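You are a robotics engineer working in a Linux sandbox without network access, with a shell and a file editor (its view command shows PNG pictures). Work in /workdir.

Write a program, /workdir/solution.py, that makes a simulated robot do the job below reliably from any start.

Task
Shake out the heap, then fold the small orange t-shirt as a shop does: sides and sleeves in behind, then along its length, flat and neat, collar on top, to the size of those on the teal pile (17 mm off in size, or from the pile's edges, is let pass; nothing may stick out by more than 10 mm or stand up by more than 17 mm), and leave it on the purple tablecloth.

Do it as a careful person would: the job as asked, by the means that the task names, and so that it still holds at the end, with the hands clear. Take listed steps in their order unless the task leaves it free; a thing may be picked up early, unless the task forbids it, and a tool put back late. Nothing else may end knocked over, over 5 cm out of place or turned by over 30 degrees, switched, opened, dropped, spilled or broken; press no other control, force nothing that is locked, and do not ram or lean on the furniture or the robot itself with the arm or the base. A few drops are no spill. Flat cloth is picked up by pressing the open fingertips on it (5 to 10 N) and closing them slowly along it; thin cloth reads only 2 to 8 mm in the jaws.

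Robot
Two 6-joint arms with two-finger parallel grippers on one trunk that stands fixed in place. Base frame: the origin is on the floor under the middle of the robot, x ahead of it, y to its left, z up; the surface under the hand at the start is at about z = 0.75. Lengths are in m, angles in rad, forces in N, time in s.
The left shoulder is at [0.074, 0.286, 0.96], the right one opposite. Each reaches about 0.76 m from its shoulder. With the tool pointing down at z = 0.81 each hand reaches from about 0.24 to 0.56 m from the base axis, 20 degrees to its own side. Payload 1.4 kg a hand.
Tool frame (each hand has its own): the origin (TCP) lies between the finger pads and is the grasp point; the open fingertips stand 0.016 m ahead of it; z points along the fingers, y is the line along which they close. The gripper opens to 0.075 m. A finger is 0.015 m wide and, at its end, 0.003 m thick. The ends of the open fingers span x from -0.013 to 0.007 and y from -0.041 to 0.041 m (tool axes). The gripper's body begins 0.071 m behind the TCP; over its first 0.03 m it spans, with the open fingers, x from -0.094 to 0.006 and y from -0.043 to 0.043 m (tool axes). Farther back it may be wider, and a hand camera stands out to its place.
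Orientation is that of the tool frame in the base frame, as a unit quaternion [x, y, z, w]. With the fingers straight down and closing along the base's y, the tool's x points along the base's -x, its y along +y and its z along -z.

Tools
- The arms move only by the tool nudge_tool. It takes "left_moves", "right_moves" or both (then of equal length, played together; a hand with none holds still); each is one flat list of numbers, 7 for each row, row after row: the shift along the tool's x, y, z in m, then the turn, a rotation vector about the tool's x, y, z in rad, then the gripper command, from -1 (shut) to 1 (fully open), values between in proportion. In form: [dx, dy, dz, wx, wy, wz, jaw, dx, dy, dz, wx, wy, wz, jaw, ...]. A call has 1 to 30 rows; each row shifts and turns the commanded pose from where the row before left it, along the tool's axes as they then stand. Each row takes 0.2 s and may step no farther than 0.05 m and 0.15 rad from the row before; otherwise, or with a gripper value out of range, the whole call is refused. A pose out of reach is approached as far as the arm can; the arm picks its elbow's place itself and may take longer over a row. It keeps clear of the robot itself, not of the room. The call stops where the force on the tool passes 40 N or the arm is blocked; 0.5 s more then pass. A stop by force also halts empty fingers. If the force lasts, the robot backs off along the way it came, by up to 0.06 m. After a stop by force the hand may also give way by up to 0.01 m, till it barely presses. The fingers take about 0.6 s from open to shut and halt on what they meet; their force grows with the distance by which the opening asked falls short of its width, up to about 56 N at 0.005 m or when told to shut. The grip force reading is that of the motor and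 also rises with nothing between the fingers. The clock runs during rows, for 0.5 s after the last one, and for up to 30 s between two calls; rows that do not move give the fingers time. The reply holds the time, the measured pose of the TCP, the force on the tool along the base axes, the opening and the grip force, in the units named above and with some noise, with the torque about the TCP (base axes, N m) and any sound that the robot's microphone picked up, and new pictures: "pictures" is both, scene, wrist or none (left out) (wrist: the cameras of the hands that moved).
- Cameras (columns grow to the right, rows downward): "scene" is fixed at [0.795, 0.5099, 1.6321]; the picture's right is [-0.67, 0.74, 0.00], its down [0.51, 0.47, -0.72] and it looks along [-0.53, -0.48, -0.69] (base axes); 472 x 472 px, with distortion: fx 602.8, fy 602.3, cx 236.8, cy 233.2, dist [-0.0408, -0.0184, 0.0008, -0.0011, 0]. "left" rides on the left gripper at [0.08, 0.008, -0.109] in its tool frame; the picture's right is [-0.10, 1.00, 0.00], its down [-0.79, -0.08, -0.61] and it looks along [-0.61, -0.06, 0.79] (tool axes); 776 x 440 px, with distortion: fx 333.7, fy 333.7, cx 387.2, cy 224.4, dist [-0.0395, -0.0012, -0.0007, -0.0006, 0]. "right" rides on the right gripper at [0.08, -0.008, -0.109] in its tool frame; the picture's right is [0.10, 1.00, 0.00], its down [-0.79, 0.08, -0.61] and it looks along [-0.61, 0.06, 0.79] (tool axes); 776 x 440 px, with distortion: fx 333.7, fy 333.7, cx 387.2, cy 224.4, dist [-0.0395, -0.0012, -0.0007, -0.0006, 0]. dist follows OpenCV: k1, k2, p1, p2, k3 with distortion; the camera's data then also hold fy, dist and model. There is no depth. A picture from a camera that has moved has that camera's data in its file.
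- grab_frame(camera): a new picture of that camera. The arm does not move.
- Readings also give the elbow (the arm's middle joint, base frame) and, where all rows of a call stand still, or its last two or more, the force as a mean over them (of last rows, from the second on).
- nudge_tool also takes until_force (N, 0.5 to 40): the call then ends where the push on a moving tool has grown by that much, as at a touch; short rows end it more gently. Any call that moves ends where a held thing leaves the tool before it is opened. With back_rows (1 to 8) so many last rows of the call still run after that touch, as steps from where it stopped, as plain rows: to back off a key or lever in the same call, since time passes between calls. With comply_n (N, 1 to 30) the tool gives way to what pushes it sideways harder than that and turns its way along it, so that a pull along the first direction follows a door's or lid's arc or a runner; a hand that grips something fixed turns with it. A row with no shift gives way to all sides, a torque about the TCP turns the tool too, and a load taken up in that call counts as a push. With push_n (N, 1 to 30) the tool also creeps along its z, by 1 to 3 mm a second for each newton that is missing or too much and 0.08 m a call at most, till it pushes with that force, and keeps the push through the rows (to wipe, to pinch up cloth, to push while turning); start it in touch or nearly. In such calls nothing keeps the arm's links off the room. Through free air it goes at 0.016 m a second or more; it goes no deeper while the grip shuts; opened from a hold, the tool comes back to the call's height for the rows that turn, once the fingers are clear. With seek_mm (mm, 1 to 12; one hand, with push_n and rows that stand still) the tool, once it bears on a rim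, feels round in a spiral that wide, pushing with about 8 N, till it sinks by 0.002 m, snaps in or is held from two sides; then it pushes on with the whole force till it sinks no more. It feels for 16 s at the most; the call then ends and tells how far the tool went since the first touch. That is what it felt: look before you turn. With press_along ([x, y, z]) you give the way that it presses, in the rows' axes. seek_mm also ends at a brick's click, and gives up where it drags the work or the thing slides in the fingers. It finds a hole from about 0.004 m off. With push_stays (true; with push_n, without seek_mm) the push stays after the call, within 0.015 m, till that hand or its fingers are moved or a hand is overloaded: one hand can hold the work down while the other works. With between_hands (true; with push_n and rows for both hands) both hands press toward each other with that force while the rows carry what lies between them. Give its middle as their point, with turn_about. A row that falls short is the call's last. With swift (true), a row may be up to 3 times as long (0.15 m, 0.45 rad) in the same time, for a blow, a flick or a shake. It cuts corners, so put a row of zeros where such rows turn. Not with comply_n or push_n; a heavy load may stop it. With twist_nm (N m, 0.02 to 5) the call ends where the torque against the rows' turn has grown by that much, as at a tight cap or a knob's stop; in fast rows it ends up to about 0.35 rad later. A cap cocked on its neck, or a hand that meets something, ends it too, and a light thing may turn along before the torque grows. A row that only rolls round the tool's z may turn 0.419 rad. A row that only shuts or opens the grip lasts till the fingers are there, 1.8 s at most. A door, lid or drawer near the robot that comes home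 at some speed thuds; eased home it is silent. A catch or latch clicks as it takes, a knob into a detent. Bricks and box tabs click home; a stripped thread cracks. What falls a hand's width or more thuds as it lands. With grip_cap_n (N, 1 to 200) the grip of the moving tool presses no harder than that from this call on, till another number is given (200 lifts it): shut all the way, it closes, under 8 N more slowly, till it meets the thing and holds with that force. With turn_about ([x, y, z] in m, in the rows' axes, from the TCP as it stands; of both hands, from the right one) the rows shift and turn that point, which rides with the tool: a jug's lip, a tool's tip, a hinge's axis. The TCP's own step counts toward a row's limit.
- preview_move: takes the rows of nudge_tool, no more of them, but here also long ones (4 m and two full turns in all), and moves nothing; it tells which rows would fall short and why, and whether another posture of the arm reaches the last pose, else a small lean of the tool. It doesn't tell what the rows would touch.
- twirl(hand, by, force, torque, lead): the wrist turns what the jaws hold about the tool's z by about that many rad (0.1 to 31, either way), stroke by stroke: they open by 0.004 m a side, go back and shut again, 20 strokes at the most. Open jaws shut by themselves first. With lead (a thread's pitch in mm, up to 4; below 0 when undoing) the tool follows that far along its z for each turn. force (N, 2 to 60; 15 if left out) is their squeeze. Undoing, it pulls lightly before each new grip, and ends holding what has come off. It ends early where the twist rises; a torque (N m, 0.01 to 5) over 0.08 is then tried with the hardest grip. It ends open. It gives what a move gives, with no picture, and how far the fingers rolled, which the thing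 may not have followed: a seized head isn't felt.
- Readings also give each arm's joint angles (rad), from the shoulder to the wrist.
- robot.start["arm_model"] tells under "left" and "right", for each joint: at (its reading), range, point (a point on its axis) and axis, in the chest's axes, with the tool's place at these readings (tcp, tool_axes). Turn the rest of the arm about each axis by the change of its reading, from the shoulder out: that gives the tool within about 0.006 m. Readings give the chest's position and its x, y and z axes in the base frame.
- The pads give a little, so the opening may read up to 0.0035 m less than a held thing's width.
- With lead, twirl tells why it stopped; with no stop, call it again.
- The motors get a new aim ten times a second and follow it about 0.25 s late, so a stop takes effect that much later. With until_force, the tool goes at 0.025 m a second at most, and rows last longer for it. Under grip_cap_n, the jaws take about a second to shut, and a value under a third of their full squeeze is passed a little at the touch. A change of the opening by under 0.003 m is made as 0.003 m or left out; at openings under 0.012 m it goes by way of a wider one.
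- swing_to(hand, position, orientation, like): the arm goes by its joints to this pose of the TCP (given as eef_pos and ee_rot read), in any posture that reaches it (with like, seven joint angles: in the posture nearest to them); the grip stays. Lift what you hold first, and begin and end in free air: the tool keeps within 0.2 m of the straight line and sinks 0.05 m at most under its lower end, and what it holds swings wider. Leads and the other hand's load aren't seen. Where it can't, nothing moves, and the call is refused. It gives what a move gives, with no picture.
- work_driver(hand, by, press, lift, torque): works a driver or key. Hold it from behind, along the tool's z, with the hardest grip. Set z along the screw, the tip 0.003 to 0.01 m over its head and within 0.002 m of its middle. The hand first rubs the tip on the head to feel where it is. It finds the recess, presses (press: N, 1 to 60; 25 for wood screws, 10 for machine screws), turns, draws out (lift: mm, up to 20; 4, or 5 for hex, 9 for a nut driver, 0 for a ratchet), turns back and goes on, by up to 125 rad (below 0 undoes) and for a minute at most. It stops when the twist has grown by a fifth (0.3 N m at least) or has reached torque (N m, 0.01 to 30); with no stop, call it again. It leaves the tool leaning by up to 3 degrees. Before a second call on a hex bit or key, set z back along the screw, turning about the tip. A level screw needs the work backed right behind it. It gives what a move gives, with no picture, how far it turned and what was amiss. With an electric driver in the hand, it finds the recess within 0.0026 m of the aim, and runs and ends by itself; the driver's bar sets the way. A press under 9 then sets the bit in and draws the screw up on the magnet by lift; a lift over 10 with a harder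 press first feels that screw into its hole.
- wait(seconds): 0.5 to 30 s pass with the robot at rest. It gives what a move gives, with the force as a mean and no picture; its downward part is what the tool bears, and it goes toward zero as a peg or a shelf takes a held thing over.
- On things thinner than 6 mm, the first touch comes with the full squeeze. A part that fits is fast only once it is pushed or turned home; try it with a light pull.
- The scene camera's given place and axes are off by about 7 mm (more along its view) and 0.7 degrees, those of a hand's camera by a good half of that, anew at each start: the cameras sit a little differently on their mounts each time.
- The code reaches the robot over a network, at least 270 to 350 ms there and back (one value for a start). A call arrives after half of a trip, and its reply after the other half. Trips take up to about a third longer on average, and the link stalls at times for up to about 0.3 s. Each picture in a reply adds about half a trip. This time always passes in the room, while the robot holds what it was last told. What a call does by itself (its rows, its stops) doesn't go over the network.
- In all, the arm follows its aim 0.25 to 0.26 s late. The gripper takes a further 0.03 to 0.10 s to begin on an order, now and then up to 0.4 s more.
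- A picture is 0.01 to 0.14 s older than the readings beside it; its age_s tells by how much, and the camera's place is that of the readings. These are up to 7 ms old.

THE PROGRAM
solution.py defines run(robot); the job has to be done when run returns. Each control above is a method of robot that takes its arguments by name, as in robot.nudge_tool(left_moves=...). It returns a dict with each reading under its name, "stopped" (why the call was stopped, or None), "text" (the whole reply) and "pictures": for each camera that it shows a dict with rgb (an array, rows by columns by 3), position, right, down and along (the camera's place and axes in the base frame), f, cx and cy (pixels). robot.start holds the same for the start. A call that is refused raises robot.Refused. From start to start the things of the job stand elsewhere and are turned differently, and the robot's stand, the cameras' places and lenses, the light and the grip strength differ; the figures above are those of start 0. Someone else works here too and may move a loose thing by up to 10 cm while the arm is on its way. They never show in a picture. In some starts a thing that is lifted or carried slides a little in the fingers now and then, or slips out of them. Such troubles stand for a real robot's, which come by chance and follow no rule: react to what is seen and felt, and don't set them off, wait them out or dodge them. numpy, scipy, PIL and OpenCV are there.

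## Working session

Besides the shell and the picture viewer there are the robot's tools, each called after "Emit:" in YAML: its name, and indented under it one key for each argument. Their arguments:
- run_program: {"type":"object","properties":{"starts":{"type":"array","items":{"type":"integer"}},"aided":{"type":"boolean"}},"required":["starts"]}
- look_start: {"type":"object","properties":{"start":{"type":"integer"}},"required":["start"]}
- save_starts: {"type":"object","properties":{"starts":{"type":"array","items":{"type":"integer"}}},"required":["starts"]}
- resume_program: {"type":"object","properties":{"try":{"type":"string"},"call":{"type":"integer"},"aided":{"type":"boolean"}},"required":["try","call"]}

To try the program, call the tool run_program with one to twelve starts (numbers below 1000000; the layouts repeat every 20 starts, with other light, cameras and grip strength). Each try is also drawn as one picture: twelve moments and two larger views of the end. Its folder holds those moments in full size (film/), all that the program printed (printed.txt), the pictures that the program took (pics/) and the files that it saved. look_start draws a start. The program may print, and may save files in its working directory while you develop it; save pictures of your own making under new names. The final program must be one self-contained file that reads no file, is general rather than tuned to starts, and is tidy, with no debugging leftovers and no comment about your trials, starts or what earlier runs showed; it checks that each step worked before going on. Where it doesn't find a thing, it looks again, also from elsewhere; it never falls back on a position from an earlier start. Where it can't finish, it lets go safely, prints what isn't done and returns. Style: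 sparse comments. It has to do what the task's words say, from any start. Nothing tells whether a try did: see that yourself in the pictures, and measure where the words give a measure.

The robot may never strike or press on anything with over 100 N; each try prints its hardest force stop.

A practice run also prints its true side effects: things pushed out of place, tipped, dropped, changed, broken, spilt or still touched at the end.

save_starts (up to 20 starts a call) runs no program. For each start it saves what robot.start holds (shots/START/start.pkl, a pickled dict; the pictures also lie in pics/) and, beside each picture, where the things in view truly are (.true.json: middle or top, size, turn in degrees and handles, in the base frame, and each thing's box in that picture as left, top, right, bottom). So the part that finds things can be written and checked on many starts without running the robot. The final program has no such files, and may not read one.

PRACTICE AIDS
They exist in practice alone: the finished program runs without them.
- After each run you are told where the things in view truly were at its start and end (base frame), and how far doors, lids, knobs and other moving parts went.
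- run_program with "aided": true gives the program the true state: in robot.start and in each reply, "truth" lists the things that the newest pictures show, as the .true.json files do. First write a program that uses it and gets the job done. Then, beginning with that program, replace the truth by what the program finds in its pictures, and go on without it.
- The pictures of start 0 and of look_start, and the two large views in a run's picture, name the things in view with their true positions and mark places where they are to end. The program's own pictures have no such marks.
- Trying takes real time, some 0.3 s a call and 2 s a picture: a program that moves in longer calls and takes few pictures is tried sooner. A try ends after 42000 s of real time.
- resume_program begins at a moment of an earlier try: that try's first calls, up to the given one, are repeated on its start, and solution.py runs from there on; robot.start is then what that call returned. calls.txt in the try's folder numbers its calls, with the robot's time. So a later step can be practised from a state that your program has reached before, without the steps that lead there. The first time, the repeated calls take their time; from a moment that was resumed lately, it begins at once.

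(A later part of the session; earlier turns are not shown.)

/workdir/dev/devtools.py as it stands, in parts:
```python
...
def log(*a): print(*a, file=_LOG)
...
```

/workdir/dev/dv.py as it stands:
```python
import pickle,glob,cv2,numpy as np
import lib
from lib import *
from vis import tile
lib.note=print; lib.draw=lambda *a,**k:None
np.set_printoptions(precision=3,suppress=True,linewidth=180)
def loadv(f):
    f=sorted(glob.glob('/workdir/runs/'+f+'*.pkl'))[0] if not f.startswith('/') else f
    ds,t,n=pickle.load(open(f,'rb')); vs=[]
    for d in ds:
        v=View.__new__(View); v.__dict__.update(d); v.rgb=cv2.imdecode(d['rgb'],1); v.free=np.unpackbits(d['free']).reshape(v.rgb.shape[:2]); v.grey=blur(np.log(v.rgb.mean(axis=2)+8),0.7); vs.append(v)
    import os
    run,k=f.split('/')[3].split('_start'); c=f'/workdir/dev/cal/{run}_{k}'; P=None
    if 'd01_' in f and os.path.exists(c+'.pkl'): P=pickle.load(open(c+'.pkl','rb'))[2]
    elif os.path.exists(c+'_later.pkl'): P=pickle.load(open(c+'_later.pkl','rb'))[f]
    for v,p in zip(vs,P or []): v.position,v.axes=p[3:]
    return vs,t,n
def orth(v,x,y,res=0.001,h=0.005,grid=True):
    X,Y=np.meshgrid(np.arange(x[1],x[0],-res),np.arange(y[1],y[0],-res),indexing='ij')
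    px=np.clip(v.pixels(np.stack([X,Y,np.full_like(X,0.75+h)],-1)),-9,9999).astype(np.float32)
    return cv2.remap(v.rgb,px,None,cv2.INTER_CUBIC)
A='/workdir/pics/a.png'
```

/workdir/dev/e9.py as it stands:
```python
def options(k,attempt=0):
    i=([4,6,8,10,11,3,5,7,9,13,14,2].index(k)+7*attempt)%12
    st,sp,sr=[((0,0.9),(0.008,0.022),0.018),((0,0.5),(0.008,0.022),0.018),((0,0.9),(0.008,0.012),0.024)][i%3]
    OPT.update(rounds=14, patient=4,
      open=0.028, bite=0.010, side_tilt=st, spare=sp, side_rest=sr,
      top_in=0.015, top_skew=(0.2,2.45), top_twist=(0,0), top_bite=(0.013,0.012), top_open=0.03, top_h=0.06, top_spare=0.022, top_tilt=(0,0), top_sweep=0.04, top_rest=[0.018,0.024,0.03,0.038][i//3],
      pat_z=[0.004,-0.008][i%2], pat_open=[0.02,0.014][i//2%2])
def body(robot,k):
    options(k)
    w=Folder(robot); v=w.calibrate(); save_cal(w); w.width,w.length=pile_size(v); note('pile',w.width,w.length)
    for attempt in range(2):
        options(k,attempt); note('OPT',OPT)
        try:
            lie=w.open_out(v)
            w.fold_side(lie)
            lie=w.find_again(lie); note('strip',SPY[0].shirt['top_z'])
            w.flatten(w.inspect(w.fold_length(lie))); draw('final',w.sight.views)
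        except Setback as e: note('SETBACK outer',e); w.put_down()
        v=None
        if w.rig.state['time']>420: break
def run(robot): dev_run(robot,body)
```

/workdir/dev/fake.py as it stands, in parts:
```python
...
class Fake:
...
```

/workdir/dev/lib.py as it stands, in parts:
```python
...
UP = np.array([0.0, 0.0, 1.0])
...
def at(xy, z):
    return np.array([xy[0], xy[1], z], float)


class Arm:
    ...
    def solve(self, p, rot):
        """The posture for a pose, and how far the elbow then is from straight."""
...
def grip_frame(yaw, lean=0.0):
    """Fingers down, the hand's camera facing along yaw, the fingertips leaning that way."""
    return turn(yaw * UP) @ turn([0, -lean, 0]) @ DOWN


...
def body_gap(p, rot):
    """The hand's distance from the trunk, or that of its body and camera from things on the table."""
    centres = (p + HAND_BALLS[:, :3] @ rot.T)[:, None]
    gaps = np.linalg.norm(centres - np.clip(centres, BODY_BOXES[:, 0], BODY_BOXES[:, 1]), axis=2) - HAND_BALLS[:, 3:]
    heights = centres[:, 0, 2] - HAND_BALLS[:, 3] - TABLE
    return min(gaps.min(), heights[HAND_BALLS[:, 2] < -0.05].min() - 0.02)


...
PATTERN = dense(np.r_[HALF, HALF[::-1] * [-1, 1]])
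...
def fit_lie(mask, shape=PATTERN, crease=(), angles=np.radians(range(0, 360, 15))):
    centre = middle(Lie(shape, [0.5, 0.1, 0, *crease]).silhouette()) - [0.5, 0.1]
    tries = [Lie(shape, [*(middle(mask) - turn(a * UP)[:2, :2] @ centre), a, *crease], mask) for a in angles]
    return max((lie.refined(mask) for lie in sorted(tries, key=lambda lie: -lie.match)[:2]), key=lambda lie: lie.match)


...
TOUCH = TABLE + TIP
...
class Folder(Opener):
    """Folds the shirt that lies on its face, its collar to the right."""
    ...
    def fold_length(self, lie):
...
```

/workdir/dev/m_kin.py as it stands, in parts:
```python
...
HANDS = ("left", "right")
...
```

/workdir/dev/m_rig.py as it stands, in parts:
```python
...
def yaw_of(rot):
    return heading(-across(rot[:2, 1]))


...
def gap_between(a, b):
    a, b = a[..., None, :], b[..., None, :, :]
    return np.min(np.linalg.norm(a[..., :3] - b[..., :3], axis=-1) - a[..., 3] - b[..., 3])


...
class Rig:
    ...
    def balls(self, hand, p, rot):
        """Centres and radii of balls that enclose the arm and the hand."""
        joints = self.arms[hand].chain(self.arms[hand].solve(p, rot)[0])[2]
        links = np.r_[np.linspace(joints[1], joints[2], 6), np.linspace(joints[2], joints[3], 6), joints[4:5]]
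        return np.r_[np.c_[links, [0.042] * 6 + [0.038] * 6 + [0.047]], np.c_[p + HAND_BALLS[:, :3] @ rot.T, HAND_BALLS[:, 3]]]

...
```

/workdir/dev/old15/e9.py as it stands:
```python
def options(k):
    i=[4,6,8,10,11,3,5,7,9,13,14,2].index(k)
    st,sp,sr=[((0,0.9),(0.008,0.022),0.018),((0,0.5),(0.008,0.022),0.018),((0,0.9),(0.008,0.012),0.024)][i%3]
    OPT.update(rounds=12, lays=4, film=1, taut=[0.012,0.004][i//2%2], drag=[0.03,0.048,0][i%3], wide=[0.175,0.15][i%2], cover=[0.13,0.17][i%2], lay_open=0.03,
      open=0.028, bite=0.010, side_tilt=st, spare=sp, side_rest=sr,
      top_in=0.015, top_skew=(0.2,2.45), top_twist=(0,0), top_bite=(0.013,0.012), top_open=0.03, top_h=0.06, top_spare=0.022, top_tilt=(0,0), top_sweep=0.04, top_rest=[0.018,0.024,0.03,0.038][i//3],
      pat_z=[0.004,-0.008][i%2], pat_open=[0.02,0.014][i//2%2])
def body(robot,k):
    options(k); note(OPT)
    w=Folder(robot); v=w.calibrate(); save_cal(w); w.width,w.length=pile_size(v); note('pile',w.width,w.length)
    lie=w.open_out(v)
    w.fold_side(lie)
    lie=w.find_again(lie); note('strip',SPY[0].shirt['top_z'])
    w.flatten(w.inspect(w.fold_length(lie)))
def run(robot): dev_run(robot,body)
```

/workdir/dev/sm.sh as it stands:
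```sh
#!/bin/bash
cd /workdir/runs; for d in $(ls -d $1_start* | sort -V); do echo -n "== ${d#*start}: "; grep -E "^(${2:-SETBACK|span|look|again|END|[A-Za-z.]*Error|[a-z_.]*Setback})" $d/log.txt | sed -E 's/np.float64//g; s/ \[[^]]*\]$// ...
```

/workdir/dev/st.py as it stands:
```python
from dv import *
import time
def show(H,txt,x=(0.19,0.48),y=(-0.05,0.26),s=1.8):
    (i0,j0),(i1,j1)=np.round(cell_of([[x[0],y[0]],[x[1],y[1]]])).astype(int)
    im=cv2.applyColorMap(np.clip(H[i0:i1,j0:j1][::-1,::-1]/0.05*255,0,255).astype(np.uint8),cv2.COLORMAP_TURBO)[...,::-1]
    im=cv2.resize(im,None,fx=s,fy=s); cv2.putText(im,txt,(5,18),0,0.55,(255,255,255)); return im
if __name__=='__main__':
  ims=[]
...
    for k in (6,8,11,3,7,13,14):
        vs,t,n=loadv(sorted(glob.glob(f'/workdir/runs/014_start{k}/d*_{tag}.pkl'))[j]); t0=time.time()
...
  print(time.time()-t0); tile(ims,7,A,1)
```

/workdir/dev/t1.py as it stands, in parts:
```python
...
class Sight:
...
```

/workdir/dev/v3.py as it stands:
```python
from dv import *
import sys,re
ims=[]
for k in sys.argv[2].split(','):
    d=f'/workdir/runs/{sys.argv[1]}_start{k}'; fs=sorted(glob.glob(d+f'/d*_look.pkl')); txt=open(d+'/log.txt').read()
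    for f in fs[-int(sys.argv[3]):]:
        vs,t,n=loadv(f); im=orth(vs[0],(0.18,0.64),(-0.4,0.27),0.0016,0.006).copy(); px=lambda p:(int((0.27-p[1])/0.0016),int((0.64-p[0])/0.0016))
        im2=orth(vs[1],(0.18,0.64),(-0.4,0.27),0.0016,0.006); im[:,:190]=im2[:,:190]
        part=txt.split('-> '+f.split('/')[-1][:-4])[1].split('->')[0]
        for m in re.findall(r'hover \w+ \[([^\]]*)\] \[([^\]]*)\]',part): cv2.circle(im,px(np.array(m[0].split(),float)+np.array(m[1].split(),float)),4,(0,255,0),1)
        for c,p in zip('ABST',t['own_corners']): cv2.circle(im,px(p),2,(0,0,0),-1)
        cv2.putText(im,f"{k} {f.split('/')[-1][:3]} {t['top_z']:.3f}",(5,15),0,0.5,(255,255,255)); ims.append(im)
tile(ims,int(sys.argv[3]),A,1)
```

View /workdir/pics/final16.png

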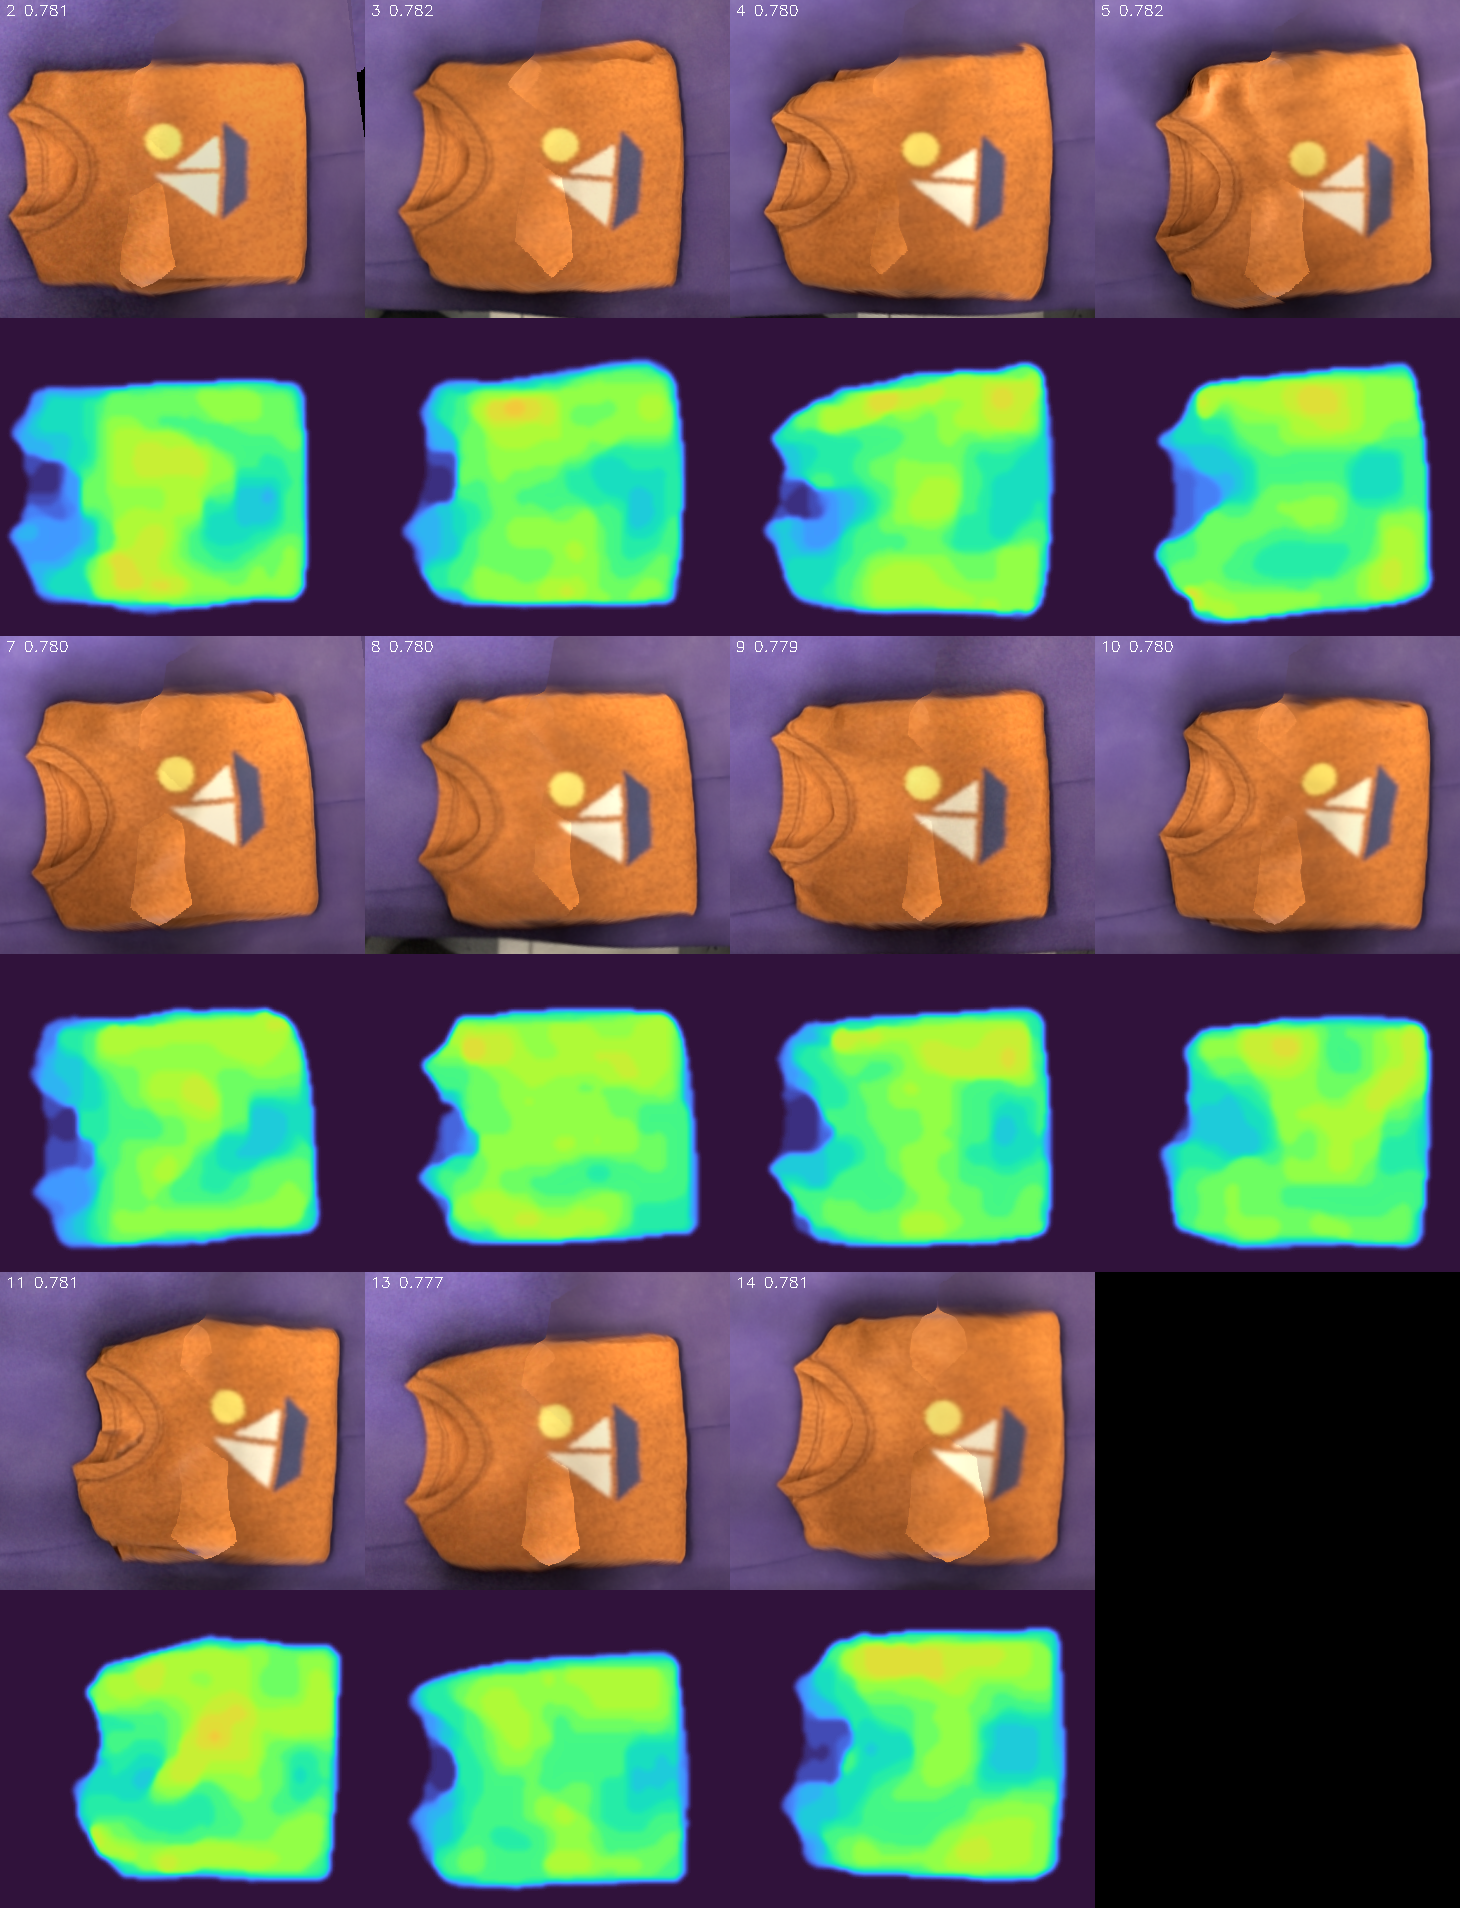

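```bash
cd /workdir/dev; cat > t_sum.py <<'E'
import sys,glob,re
run=sys.argv[1]; keys=sys.argv[2].split(',') if len(sys.argv)>2 else []
for d in sorted(glob.glob(f'/workdir/runs/{run}_start*'),key=lambda s:int(s.split('start')[1])):
    L=open(d+'/log.txt').read().split('\n'); o={}; last=None; first=None; w=st=''; t=0
    for l in L:
        m=re.match(r'#\d+ \[ *\d+\| *([\d.]+)',l)
        if m: t=float(m[1])
        if l.startswith('OPT'): o=eval(l[4:]); first=None
        if l.startswith('pile '): pile=l
        if l.startswith('edges'): w=l[l.index('widths')+7:][:31]; 
        if l.startswith('strip'): st=l[6:]
        if l.startswith('packet'): last=l; first=first or l
        if '_final' in l: print(d.split('start')[1],[o.get(k) for k in keys],'| strip',w[:23],st,'| first',first.split('med ')[1][6:],'| last',last[7:].replace('0.','.'),'t',int(t))
E
python3 t_sum.py 016 side_tilt,side_rest,top_rest,pat_z,pat_open; grep -h "^pile 0" ../runs/016*/log.txt | awk '{printf "%.3f %.3f; ",$2,$3}'; echo; ./sm.sh 016 "SETBACK|span|look|flaw" 40 | sed 's/look //g; s/ open//g; s/0\././g'
```

```text
2 [(0, 0.9), 0.024, 0.038, -0.008, 0.014] | strip [0.179 0.18 ] len 0.437 0.783 | first 0.783 0.752 [0.177 0.23 ] | last [.197 .251] out .008 hem .020 top .030 med .020 .781 .752 [.182 .226] t 0
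3 [(0, 0.9), 0.024, 0.024, -0.008, 0.02] | strip [0.173 0.188] len 0.432 0.781 | first 0.79 0.752 [0.201 0.21 ] | last [.211 .239] out .013 hem .032 top .032 med .022 .782 .752 [.201 .207] t 0
4 [(0, 0.9), 0.018, 0.018, 0.004, 0.02] | strip [0.187 0.196] len 0.434 0.789 | first 0.819 0.787 [0.19  0.213] | last [.215 .245] out .014 hem .032 top .030 med .020 .78 .761 [.206 .233] t 0
5 [(0, 0.9), 0.018, 0.03, 0.004, 0.014] | strip [0.183 0.195] len 0.437 0.777 | first 0.795 0.752 [0.191 0.202] | last [.206 .236] out .003 hem .025 top .030 med .022 .782 .752 [.195 .206] t 0
7 [(0, 0.5), 0.018, 0.03, -0.008, 0.014] | strip [0.176 0.187] len 0.439 0.776 | first 0.794 0.752 [0.183 0.218] | last [.199 .243] out .004 hem .016 top .028 med .022 .78 .752 [.184 .217] t 0
8 [(0, 0.9), 0.018, 0.038, -0.008, 0.02] | strip [0.181 0.186] len 0.443 0.795 | first 0.792 0.752 [0.189 0.204] | last [.199 .237] out .002 hem .028 top .030 med .024 .78 .752 [.186 .208] t 0
9 [(0, 0.9), 0.018, 0.024, -0.008, 0.014] | strip [0.182 0.183] len 0.438 0.787 | first 0.8 0.777 [0.185 0.207] | last [.199 .242] out .004 hem .028 top .030 med .020 .779 .752 [.185 .229] t 0
10 [(0, 0.9), 0.018, 0.024, -0.008, 0.014] | strip [0.183 0.184] len 0.437 0.79 | first 0.81 0.787 [0.184 0.185] | last [.197 .231] out .004 hem .024 top .030 med .022 .78 .753 [.188 .207] t 0
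11 [(0, 0.5), 0.018, 0.024, 0.004, 0.02] | strip [0.181 0.191] len 0.438 0.789 | first 0.796 0.767 [0.199 0.202] | last [.206 .224] out .007 hem .037 top .030 med .022 .781 .768 [.196 .2  ] t 0
13 [(0, 0.9), 0.018, 0.038, -0.008, 0.02] | strip [0.168 0.187] len 0.440 0.777 | first 0.792 0.752 [0.182 0.221] | last [.196 .239] out .004 hem .028 top .026 med .020 .777 .752 [.188 .225] t 0
14 [(0, 0.5), 0.018, 0.038, 0.004, 0.014] | strip [0.182 0.199] len 0.434 0.782 | first 0.802 0.787 [0.175 0.198] | last [.213 .241] out .005 hem .046 top .030 med .020 .781 .752 [.201 .205] t 0
0.185 0.226; 0.184 0.232; 0.184 0.233; 0.186 0.227; 0.182 0.240; 0.185 0.232; 0.187 0.231; 0.187 0.224; 0.182 0.233; 0.182 0.234; 0.184 0.238; 0.184 0.228; 
== 2: .358 C .2 .18;span .397;.859 C P .7 .75;span .498;.889 C .55 .56;.834 C .62 .64;span .445;.9 C .54 .56;.936 C P .76 .78;.969 C .89 .94;.965 C P .91 .96;.964 C .77 .8;flaw neck .090 [.248 .255];
== 3: .33 C .2 .17;span .387;.841 C P .67 .7;span .432;.94 C P .74 .76;span .445;.889 C .57 .58;.892 C P .71 .72;.954 C .86 .89;.967 C P .88 .92;.974 C .75 .77;flaw neck .094 [.239 .248];
== 4: .409 C .19 .19;span .46;.934 C .66 .68;span .521;.9 C .57 .58;.814 C .65 .68;span .435;.911 C .54 .57;.915 C P .78 .81;.968 C .9 .94;.96 C P .83 .88;.957 C .69 .72;flaw neck .094 [.204 .223];.962 C P .87 .91;.966 C .75 .8;flaw neck .103 [.256 .253];
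== 5: .392 C .2 .19;span .485;.948 C P .65 .68;.854 C .7 .72;.964 C P .85 .89;.961 C .73 .76;flaw neck .086 [.23 .24];
== 6: .414 C .19 .19;span .427;.936 C .72 .76;span .482;.963 C .61 .64;.846 C .69 .73;span .453;.889 C .52 .55;.841 C P .66 .68;span .446;.87 C .53 .55;.915 C .82 .86;.951 C P .88 .92;.923 C .68 .72;flaw neck .084 [.2   .222];.95 C P .86 .9;.939 C .68 .72;flaw neck .086 [.197 .234];span .496;.94 C P .71 .74;.943 C .82 .86;SETBACK outer the shirt would not lie op;
== 7: .36 C .2 .18;span .419;.937 C .81 .86;span .414;.936 C .76 .81;span .483;.955 C .59 .62;.835 C .63 .65;span .453;.844 C .48 .51;.961 C P .87 .93;.958 C .76 .8;flaw neck .089 [.246 .259];
== 8: .394 C .19 .19;span .46;.894 C P .59 .62;.946 C .83 .88;.962 C P .91 .96;.965 C .76 .81;flaw neck .094 [.259 .253];SETBACK outer the shirt is out of reach;.854 C .5 .53;span .466;.892 C P .66 .7;span .423;.903 C .6 .64;.946 C P .85 .89;.967 C .74 .79;flaw neck .086 [.249 .248];
== 9: .355 C .2 .18;span .518;.935 C P .72 .76;.944 C .82 .86;.954 C P .87 .92;.94 C .71 .77;flaw neck .093 [.226 .254];SETBACK outer the shirt is out of reach;.861 C .51 .55;span .465;.915 C .56 .59;.965 C .88 .93;.972 C P .89 .95;.974 C .75 .79;flaw neck .096 [.246 .253];
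== 10: .421 C .19 .19;span .426;.937 C .73 .76;span .477;.908 C .59 .6;.834 C .63 .65;span .447;.889 C .55 .57;.962 C P .86 .89;.969 C .78 .8;flaw neck .095 [.256 .253];
== 11: .375 C .19 .19;span .428;.931 C .72 .75;span .452;.955 C .6 .62;.875 C .72 .75;.963 C P .93 .97;.965 C .77 .8;flaw neck .102 [.253 .252];
== 13: .351 C .2 .17;span .416;.859 C P .7 .74;span .432;.929 C P .72 .76;span .452;.857 C .55 .58;.84 C P .68 .71;span .429;.891 C P .51 .55;.913 C .8 .84;.95 C P .89 .93;.96 C .76 .8;flaw neck .095 [.249 .252];
== 14: .374 C .2 .19;span .499;.905 C P .66 .7;.945 C .82 .87;.952 C P .86 .91;.97 C .71 .76;flaw neck .095 [.231 .243];
```

```bash
cd /workdir/dev; python3 v5.py 016 packet 0 0.47 -0.065 0.0013 6; cp ../pics/a.png ../pics/first16.png; python3 v5.py 016 fold 0 0.47 -0.31 0.0015 4; python3 - <<'E'
import cv2,numpy as np
a=cv2.imread('/workdir/pics/first16.png'); b=cv2.imread('/workdir/pics/a.png'); w=max(a.shape[1],b.shape[1])
cv2.imwrite('/workdir/pics/a.png',np.concatenate([np.pad(x,((0,0),(0,w-x.shape[1]),(0,0))) for x in (a,b)]))
E
```

```text
(no output)
```

View /workdir/pics/a.png

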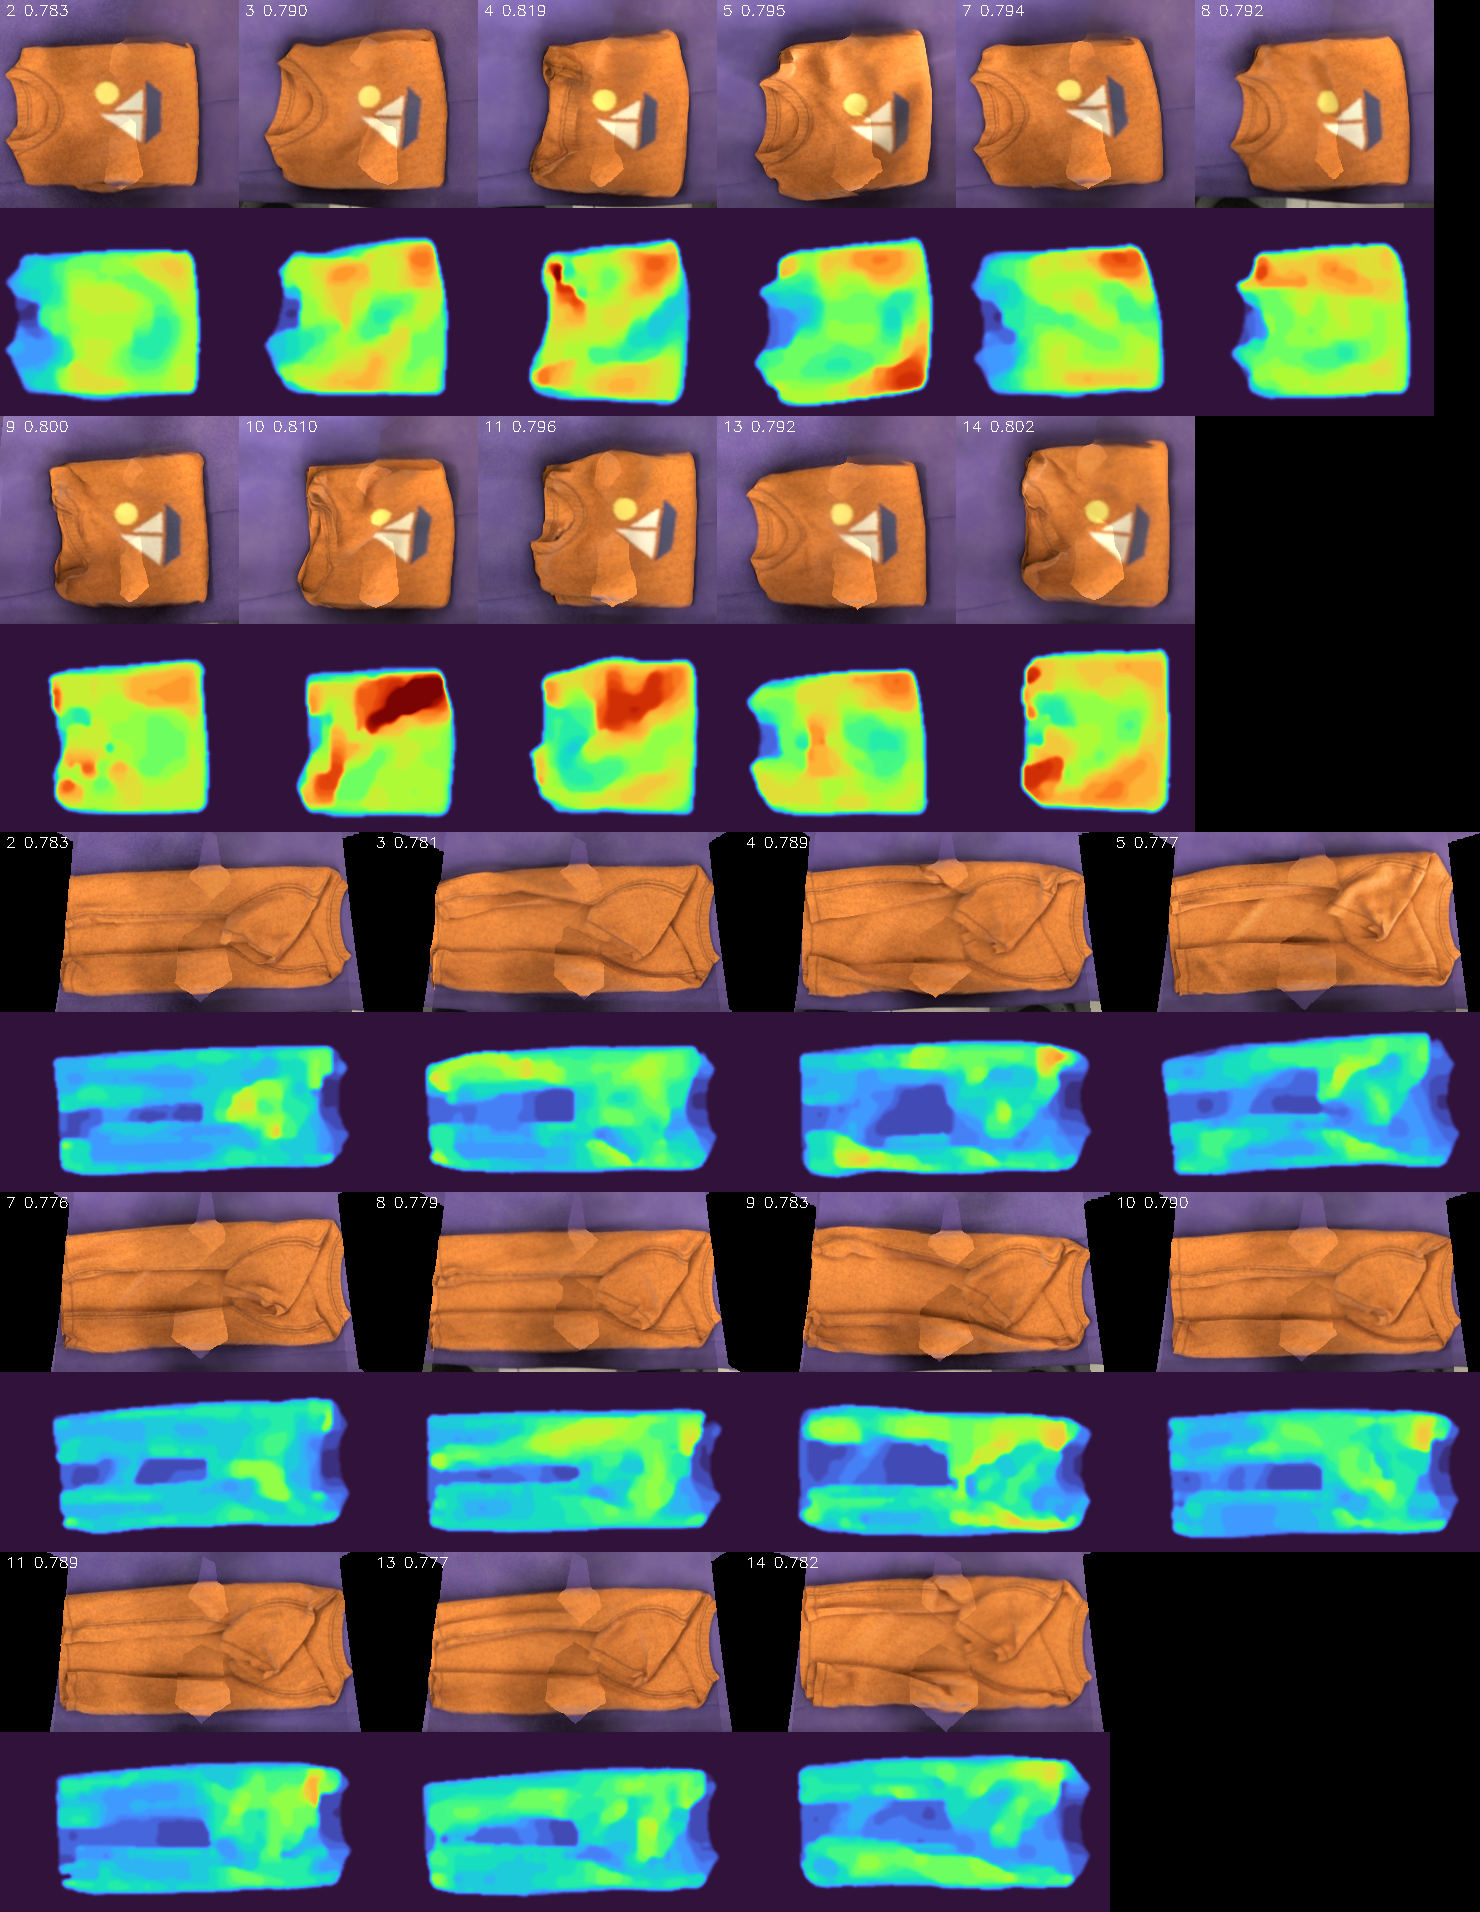

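```bash
cd /workdir/dev; grep -h -A3 "^edges" ../runs/016_start*/log.txt | grep -E "^edges|SETBACK" | cut -c1-75; grep -h "hover left" ../runs/016_start*/log.txt | awk '$5+0<-0.2 && $4+0<0.3' | cut -c1-100; cat st.py; cat t_reach.py
```

```text
edges [ 0.224  0.15   0.232 -0.24   0.406  0.154  0.416 -0.236] widths [0.1
edges [ 0.227  0.152  0.238 -0.238  0.408  0.158  0.429 -0.231] widths [0.1
edges [ 0.227  0.152  0.236 -0.238  0.396  0.158  0.422 -0.231] widths [0.1
edges [ 0.242  0.151  0.237 -0.239  0.424  0.151  0.437 -0.239] widths [0.1
edges [ 0.226  0.151  0.241 -0.238  0.405  0.159  0.421 -0.231] widths [0.1
edges [ 0.232  0.154  0.234 -0.236  0.405  0.157  0.422 -0.233] widths [0.1
edges [ 0.227  0.15   0.234 -0.24   0.413  0.154  0.43  -0.236] widths [0.1
edges [ 0.227  0.148  0.248 -0.241  0.41   0.16   0.442 -0.228] widths [0.1
edges [ 0.233  0.149  0.245 -0.241  0.408  0.157  0.432 -0.233] widths [0.1
edges [ 0.232  0.155  0.237 -0.235  0.406  0.155  0.414 -0.235] widths [0.1
SETBACK outer the shirt is out of reach
edges [ 0.233  0.151  0.243 -0.239  0.414  0.156  0.428 -0.233] widths [0.1
edges [ 0.229  0.157  0.229 -0.234  0.42   0.151  0.402 -0.239] widths [0.1
SETBACK outer the shirt is out of reach
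edges [ 0.23   0.152  0.233 -0.238  0.411  0.156  0.416 -0.234] widths [0.1
  hover left [ 0.25  -0.249] [-0.006 -0.02 ] 0.85 yaw -77 out -89 lean 38
  hover left [ 0.255 -0.251] [ 0.    -0.006] 0.96 yaw -76 out -88 lean 38
  hover left [ 0.253 -0.247] [ 0.    -0.004] 0.94 yaw -76 out -87 lean 38
  hover left [ 0.254 -0.249] [-0.002 -0.004] 0.9 yaw -78 out -89 lean 38
  hover left [ 0.259 -0.253] [-0.004  0.002] 0.96 yaw -76 out -88 lean 38
  hover left [ 0.25  -0.243] [ 0.    -0.004] 0.91 yaw -77 out -89 lean 38
  hover left [ 0.252 -0.247] [-0.004 -0.014] 0.93 yaw -77 out -88 lean 38
  hover left [ 0.265 -0.253] [-0.002  0.   ] 0.93 yaw -75 out -86 lean 38
  hover left [ 0.261 -0.251] [-0.002  0.   ] 0.95 yaw -76 out -87 lean 38
  hover left [ 0.26  -0.251] [ 0.    -0.012] 0.92 yaw -77 out -88 lean 38
  hover left [ 0.25  -0.247] [-0.004 -0.02 ] 0.87 yaw -78 out -89 lean 38
from dv import *
import time
def show(H,txt,x=(0.19,0.48),y=(-0.05,0.26),s=1.8):
    (i0,j0),(i1,j1)=np.round(cell_of([[x[0],y[0]],[x[1],y[1]]])).astype(int)
    im=cv2.applyColorMap(np.clip(H[i0:i1,j0:j1][::-1,::-1]/0.05*255,0,255).astype(np.uint8),cv2.COLORMAP_TURBO)[...,::-1]
    im=cv2.resize(im,None,fx=s,fy=s); cv2.putText(im,txt,(5,18),0,0.55,(255,255,255)); return im
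if __name__=='__main__':
  ims=[]
  for tag,j in (('folded',0),('patted',0)):
    for k in (6,8,11,3,7,13,14):
        vs,t,n=loadv(sorted(glob.glob(f'/workdir/runs/014_start{k}/d*_{tag}.pkl'))[j]); t0=time.time()
        m=Sight(vs).mask; H=relief(vs,m); b=0; m=grown(m,-0.006)
        ims.append(show(H,f"{k} T{(t['top_z']-.75)*1e3:.0f} max{H[m].max()*1e3:.0f} med{np.median(H[m])*1e3:.0f} q{b:.2f}"))
  print(time.time()-t0); tile(ims,7,A,1)
from fake import *
from lib import *
import sys
np.set_printoptions(suppress=True,precision=3)
OPT.update(top_in=0.015, top_skew=(0.2,2.45), top_twist=(0,0), top_bite=(0.013,0.012), top_open=0.03, top_h=0.06, top_spare=0.02, top_tilt=(0,0), top_sweep=0.035, top_rest=0.02)
w=Folder(Fake(0,False))
class Done(Exception): pass
def take(targets,later,**k):
    cost,poses=w.plan_grips(targets,later)
    if poses is None: raise Done('   ---   ')
    o=f'{cost:.2f}'
    for h in HANDS:
        r=poses[h][1]; p,e=later(h,*poses[h])[-3]; e=w.rig.reachable(h,p,e); o+=f' {h[0]}{np.degrees(heading(-r[:,0])):.0f}/{np.degrees(np.arccos(-r[2,2])):.0f}>{np.degrees(np.arccos(-e[2,2])):.0f}'
    raise Done(o)
w.take=take
for y in map(float,sys.argv[1:]):
  o=f'{y}'
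  for x in (0.21,0.22,0.23,0.245,0.26):
    lie=Lie(np.c_[np.clip(PATTERN[:,0],-0.093,0.093),PATTERN[:,1]],[x+0.093,y,np.pi])
    class S: mask=lie.silhouette(); border=outline(mask); room=np.ones(mask.shape)
    w.sight=S
    try: w.fold_length(lie)
    except Done as e: o+=f' | {e}'
  print(o)
```

```bash
cd /workdir/dev; cat > t_r2.py <<'E'
from fake import *
from lib import *
w=Folder(Fake(0,False)); rig=w.rig; arm=rig.arms['left']
for p in ([0.25,-0.25],[0.245,-0.23],[0.245,-0.215]):
    p=at(p,TOUCH); print(p)
    for lean in (20,27,33,38,43,48):
        o=f'{lean:3d} '
        for yaw in range(-110,-29,4):
            rot=grip_frame(np.radians(yaw),np.radians(lean)); c='.'
            for P in (p,p+0.08*UP):
                q,b=arm.solve(P,rot); bad=np.where(~((q>arm.limits[:,0]+0.08)&(q<arm.limits[:,1]-0.08)))[0]
                if b<0.44: c='R'
                elif len(bad): c=str(bad[0])
                elif body_gap(P,rot)<0.016: c='B'
            o+=c
        print(o)
E
python3 t_r2.py; grep -h "hover" ../runs/016_start*/log.txt | awk '{gsub(/\[/,"[ ")} $2=="right" && $4+0>0.55 && $5+0>-0.2 && $5+0<-0.1' | cut -c1-100 | head -14;  python3 v3.py 016 6,13,2,7 12
```

```text
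[ 0.25  -0.25   0.766]
 20 RRRRRRRRRRRRRRRRRRRRR
 27 RRRRRRRRRRRRRRRRRRRRR
 33 ..........BBBBBBBBBBR
 38 ..........BBBBBBBBBBB
 43 BBBBBBBBBBBBBBBBBBBBB
 48 BBBBBBBBBBBBBBBBBBBBB
[ 0.245 -0.23   0.766]
 20 RRRRRRRRRRRRRRRRRRRRR
 27 .........BBBBBBBBBBBR
 33 .........BBBBBBBBBBBB
 38 .........BBBBBBBBBBBB
 43 BBBBBBBBBBBBBBBBBBBBB
 48 BBBBBBBBBBBBBBBBBBBBB
[ 0.245 -0.215  0.766]
 20 RRRRRRR...BBBBRRRRRRR
 27 .........BBBBBBBBBBBB
 33 .........BBBBBBBBBBBB
 38 .........BBBBBBBBBBBB
 43 BBBBBBBBBBBBBBBBBBBBB
 48 BBBBBBBBBBBBBBBBBBBBB
  hover right [  0.558 -0.154] [ 0.    0.002] 0.97 yaw 80 out 0 lean 20
  hover right [  0.564 -0.152] [ 0. 0.] 0.99 yaw -88 out 2 lean -20
  hover right [  0.564 -0.15 ] [ 0. 0.] 0.98 yaw 72 out 2 lean 20
  hover right [  0.559 -0.159] [ -0.002  0.   ] 0.99 yaw 127 out -43 lean 0
  hover right [  0.556 -0.138] [ 0.    0.002] 0.97 yaw -88 out 2 lean -20
  hover right [  0.564 -0.16 ] [ 0. 0.] 0.99 yaw -89 out 1 lean -20
  hover right [  0.554 -0.144] [  0.004 -0.002] 0.97 yaw 81 out 1 lean 20
  hover right [  0.564 -0.138] [ 0.004 0.002] 0.96 yaw 71 out 1 lean 20
  hover right [  0.558 -0.141] [ 0. 0.] 0.99 yaw -86 out 4 lean -20
  hover right [  0.551 -0.156] [ 0. 0.] 0.98 yaw -8 out -8 lean 20
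  hover right [  0.559 -0.145] [  0.    -0.006] 0.99 yaw 125 out -45 lean -10
  hover right [  0.568 -0.164] [ 0.002 0.   ] 0.97 yaw -89 out 1 lean -20
  hover right [  0.564 -0.158] [ 0. 0.] 0.97 yaw 79 out -1 lean 20
  hover right [  0.558 -0.162] [ 0. 0.] 0.98 yaw -90 out 0 lean -10
```

View /workdir/pics/a.png

```text
read_image /workdir/pics/a.png failed: ret.returncode=1, ret.stderr=b'convert: the picture is 5028x1152 pixels; each side may be at most 4096\n'
```

```bash
cd /workdir/dev; cat v3.py; cat > t_r3.py <<'E'
from dv import *
from fake import *
import sys
exec(open('e9.py').read()); options(2)
w=Folder(Fake(0,False)); w.width,w.length=0.184,0.232; rig=w.rig
class Done(Exception): pass
def take(targets,later,**k):
    op={h:w.options(h,c,later) for h,c in targets.items()}
    nm=lambda o:(round(float(o[0]),2),round(np.degrees(yaw_of(o[1][0][1]))),round(np.degrees(np.arcsin(-o[1][0][1][2,0]))))
    for h in HANDS: print(h,targets[h].grip,[nm(o) for o in op[h]])
    B={h:[np.array([rig.balls(h,*p) for p in o[1]]) for o in op[h]] for h in HANDS}
    g=sorted(((gap_between(a,b),i,j) for i,a in enumerate(B['left']) for j,b in enumerate(B['right'])),reverse=True)[:3]
    for x,i,j in g: print(round(x,3),nm(op['left'][i]),nm(op['right'][j]),np.array([gap_between(a,b) for a,b in zip(B['left'][i],B['right'][j])]))
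    raise Done
w.take=take
for k in (8,9,2):
    vs,t,n=loadv(sorted(glob.glob(f'/workdir/runs/016_start{k}/d*_fold.pkl'))[0]); w.sight=Sight(vs)
    lie=fit_lie(w.sight.mask,np.c_[np.clip(PATTERN[:,0],-0.092,0.092),PATTERN[:,1]],angles=np.pi+np.linspace(-.3,.3,5))
    try: w.fold_length(lie)
    except Done: pass
E
python3 t_r3.py; python3 -c "
import cv2; a=cv2.imread('/workdir/pics/a.png'); h,w=a.shape[:2]; import numpy as np
a=np.concatenate([a[r*h//4:(r+1)*h//4,c*w//2:(c+1)*w//2] for r in range(4) for c in range(2)]); cv2.imwrite('/workdir/pics/a.png',cv2.resize(a,None,fx=0.62,fy=0.62,interpolation=cv2.INTER_AREA))"
```

```text
from dv import *
import sys,re
ims=[]
for k in sys.argv[2].split(','):
    d=f'/workdir/runs/{sys.argv[1]}_start{k}'; fs=sorted(glob.glob(d+f'/d*_look.pkl')); txt=open(d+'/log.txt').read()
    for f in fs[-int(sys.argv[3]):]:
        vs,t,n=loadv(f); im=orth(vs[0],(0.18,0.64),(-0.4,0.27),0.0016,0.006).copy(); px=lambda p:(int((0.27-p[1])/0.0016),int((0.64-p[0])/0.0016))
        im2=orth(vs[1],(0.18,0.64),(-0.4,0.27),0.0016,0.006); im[:,:190]=im2[:,:190]
        part=txt.split('-> '+f.split('/')[-1][:-4])[1].split('->')[0]
        for m in re.findall(r'hover \w+ \[([^\]]*)\] \[([^\]]*)\]',part): cv2.circle(im,px(np.array(m[0].split(),float)+np.array(m[1].split(),float)),4,(0,255,0),1)
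        for c,p in zip('ABST',t['own_corners']): cv2.circle(im,px(p),2,(0,0,0),-1)
        cv2.putText(im,f"{k} {f.split('/')[-1][:3]} {t['top_z']:.3f}",(5,15),0,0.5,(255,255,255)); ims.append(im)
tile(ims,int(sys.argv[3]),A,1)
left [ 0.256 -0.249] [(0.33, -78, 33), (0.36, -88, 33), (0.44, -78, 38), (0.45, -98, 33), (0.47, -88, 38), (0.56, -98, 38), (0.58, -108, 33), (0.69, -108, 38), (0.85, -118, 38)]
right [ 0.4   -0.258] [(0.14, 51, 0), (0.18, 41, 0), (0.17, 61, 0), (0.28, 51, -10), (0.09, 51, 10), (0.32, 41, -10), (0.13, 41, 10), (0.31, 61, -10), (0.12, 61, 10), (0.28, 31, 0), (0.26, 71, 0), (0.51, 51, -20), (0.14, 51, 20), (0.41, 31, -10), (0.22, 31, 10), (0.41, 71, -10), (0.21, 71, 10), (0.56, 41, -20), (0.17, 41, 20), (0.54, 61, -20), (0.17, 61, 20), (1.69, -109, 0), (1.72, -109, -10), (3.17, -119, -20), (0.22, 51, 27), (0.66, 31, -20), (0.27, 31, 20), (0.65, 71, -20), (0.26, 71, 20), (0.41, 21, 0)]
0.019 (0.44, -78, 38) (0.32, 41, -10) [0.046 0.026 0.033 0.033 0.028 0.019 0.029 0.033 0.035]
0.018 (0.44, -78, 38) (0.28, 51, -10) [0.054 0.029 0.041 0.041 0.034 0.023 0.018 0.019 0.021]
0.017 (0.44, -78, 38) (0.26, 71, 20) [0.055 0.052 0.039 0.039 0.031 0.02  0.018 0.017 0.019]
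left [ 0.246 -0.253] [(0.33, -80, 33), (0.36, -90, 33), (0.44, -80, 38), (0.45, -100, 33), (0.47, -90, 38), (0.56, -100, 38), (0.58, -110, 33), (0.69, -110, 38), (0.85, -120, 38)]
right [ 0.384 -0.264] [(0.16, 49, 0), (0.18, 39, 0), (0.17, 59, 0), (0.28, 49, -10), (0.11, 49, 10), (0.33, 39, -10), (0.14, 39, 10), (0.31, 59, -10), (0.12, 59, 10), (0.28, 29, 0), (0.26, 69, 0), (0.51, 49, -20), (0.14, 49, 20), (0.44, 29, -10), (0.24, 29, 10), (0.4, 69, -10), (0.21, 69, 10), (0.57, 39, -20), (0.18, 39, 20), (0.53, 59, -20), (0.17, 59, 20), (1.73, -111, 0), (1.76, -111, -10), (3.25, -121, -20), (0.22, 49, 27), (0.71, 29, -20), (0.27, 29, 20), (0.64, 69, -20), (0.26, 69, 20), (0.44, 19, 0)]
0.022 (0.44, -80, 38) (0.33, 39, -10) [0.039 0.028 0.027 0.027 0.023 0.022 0.031 0.034 0.032]
0.019 (0.47, -90, 38) (0.33, 39, -10) [0.039 0.037 0.026 0.026 0.023 0.019 0.021 0.03  0.031]
0.017 (0.44, -80, 38) (0.28, 49, -10) [0.048 0.03  0.035 0.035 0.031 0.02  0.017 0.024 0.027]
left [ 0.259 -0.253] [(0.33, -76, 33), (0.36, -86, 33), (0.44, -76, 38), (0.45, -96, 33), (0.47, -86, 38), (0.56, -96, 38), (0.69, -106, 38), (0.85, -116, 38)]
right [ 0.41 -0.25] [(0.14, 53, 0), (0.17, 43, 0), (0.17, 63, 0), (0.28, 53, -10), (0.09, 53, 10), (0.32, 43, -10), (0.13, 43, 10), (0.31, 63, -10), (0.12, 63, 10), (0.28, 33, 0), (0.26, 73, 0), (0.5, 53, -20), (0.14, 53, 20), (0.43, 33, -10), (0.23, 33, 10), (0.41, 73, -10), (0.21, 73, 10), (0.56, 43, -20), (0.18, 43, 20), (0.54, 63, -20), (0.17, 63, 20), (1.67, -107, 0), (1.71, -107, -10), (3.15, -117, -20), (0.22, 53, 27), (0.69, 33, -20), (0.26, 33, 20), (0.66, 73, -20), (0.26, 73, 20), (0.43, 23, 0)]
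0.027 (0.44, -76, 38) (0.26, 73, 20) [0.058 0.049 0.042 0.041 0.037 0.029 0.027 0.027 0.029]
0.026 (0.47, -86, 38) (0.32, 43, -10) [0.048 0.029 0.034 0.034 0.032 0.026 0.028 0.033 0.036]
0.024 (0.44, -76, 38) (0.17, 63, 20) [0.055 0.047 0.039 0.038 0.034 0.026 0.025 0.024 0.026]
```

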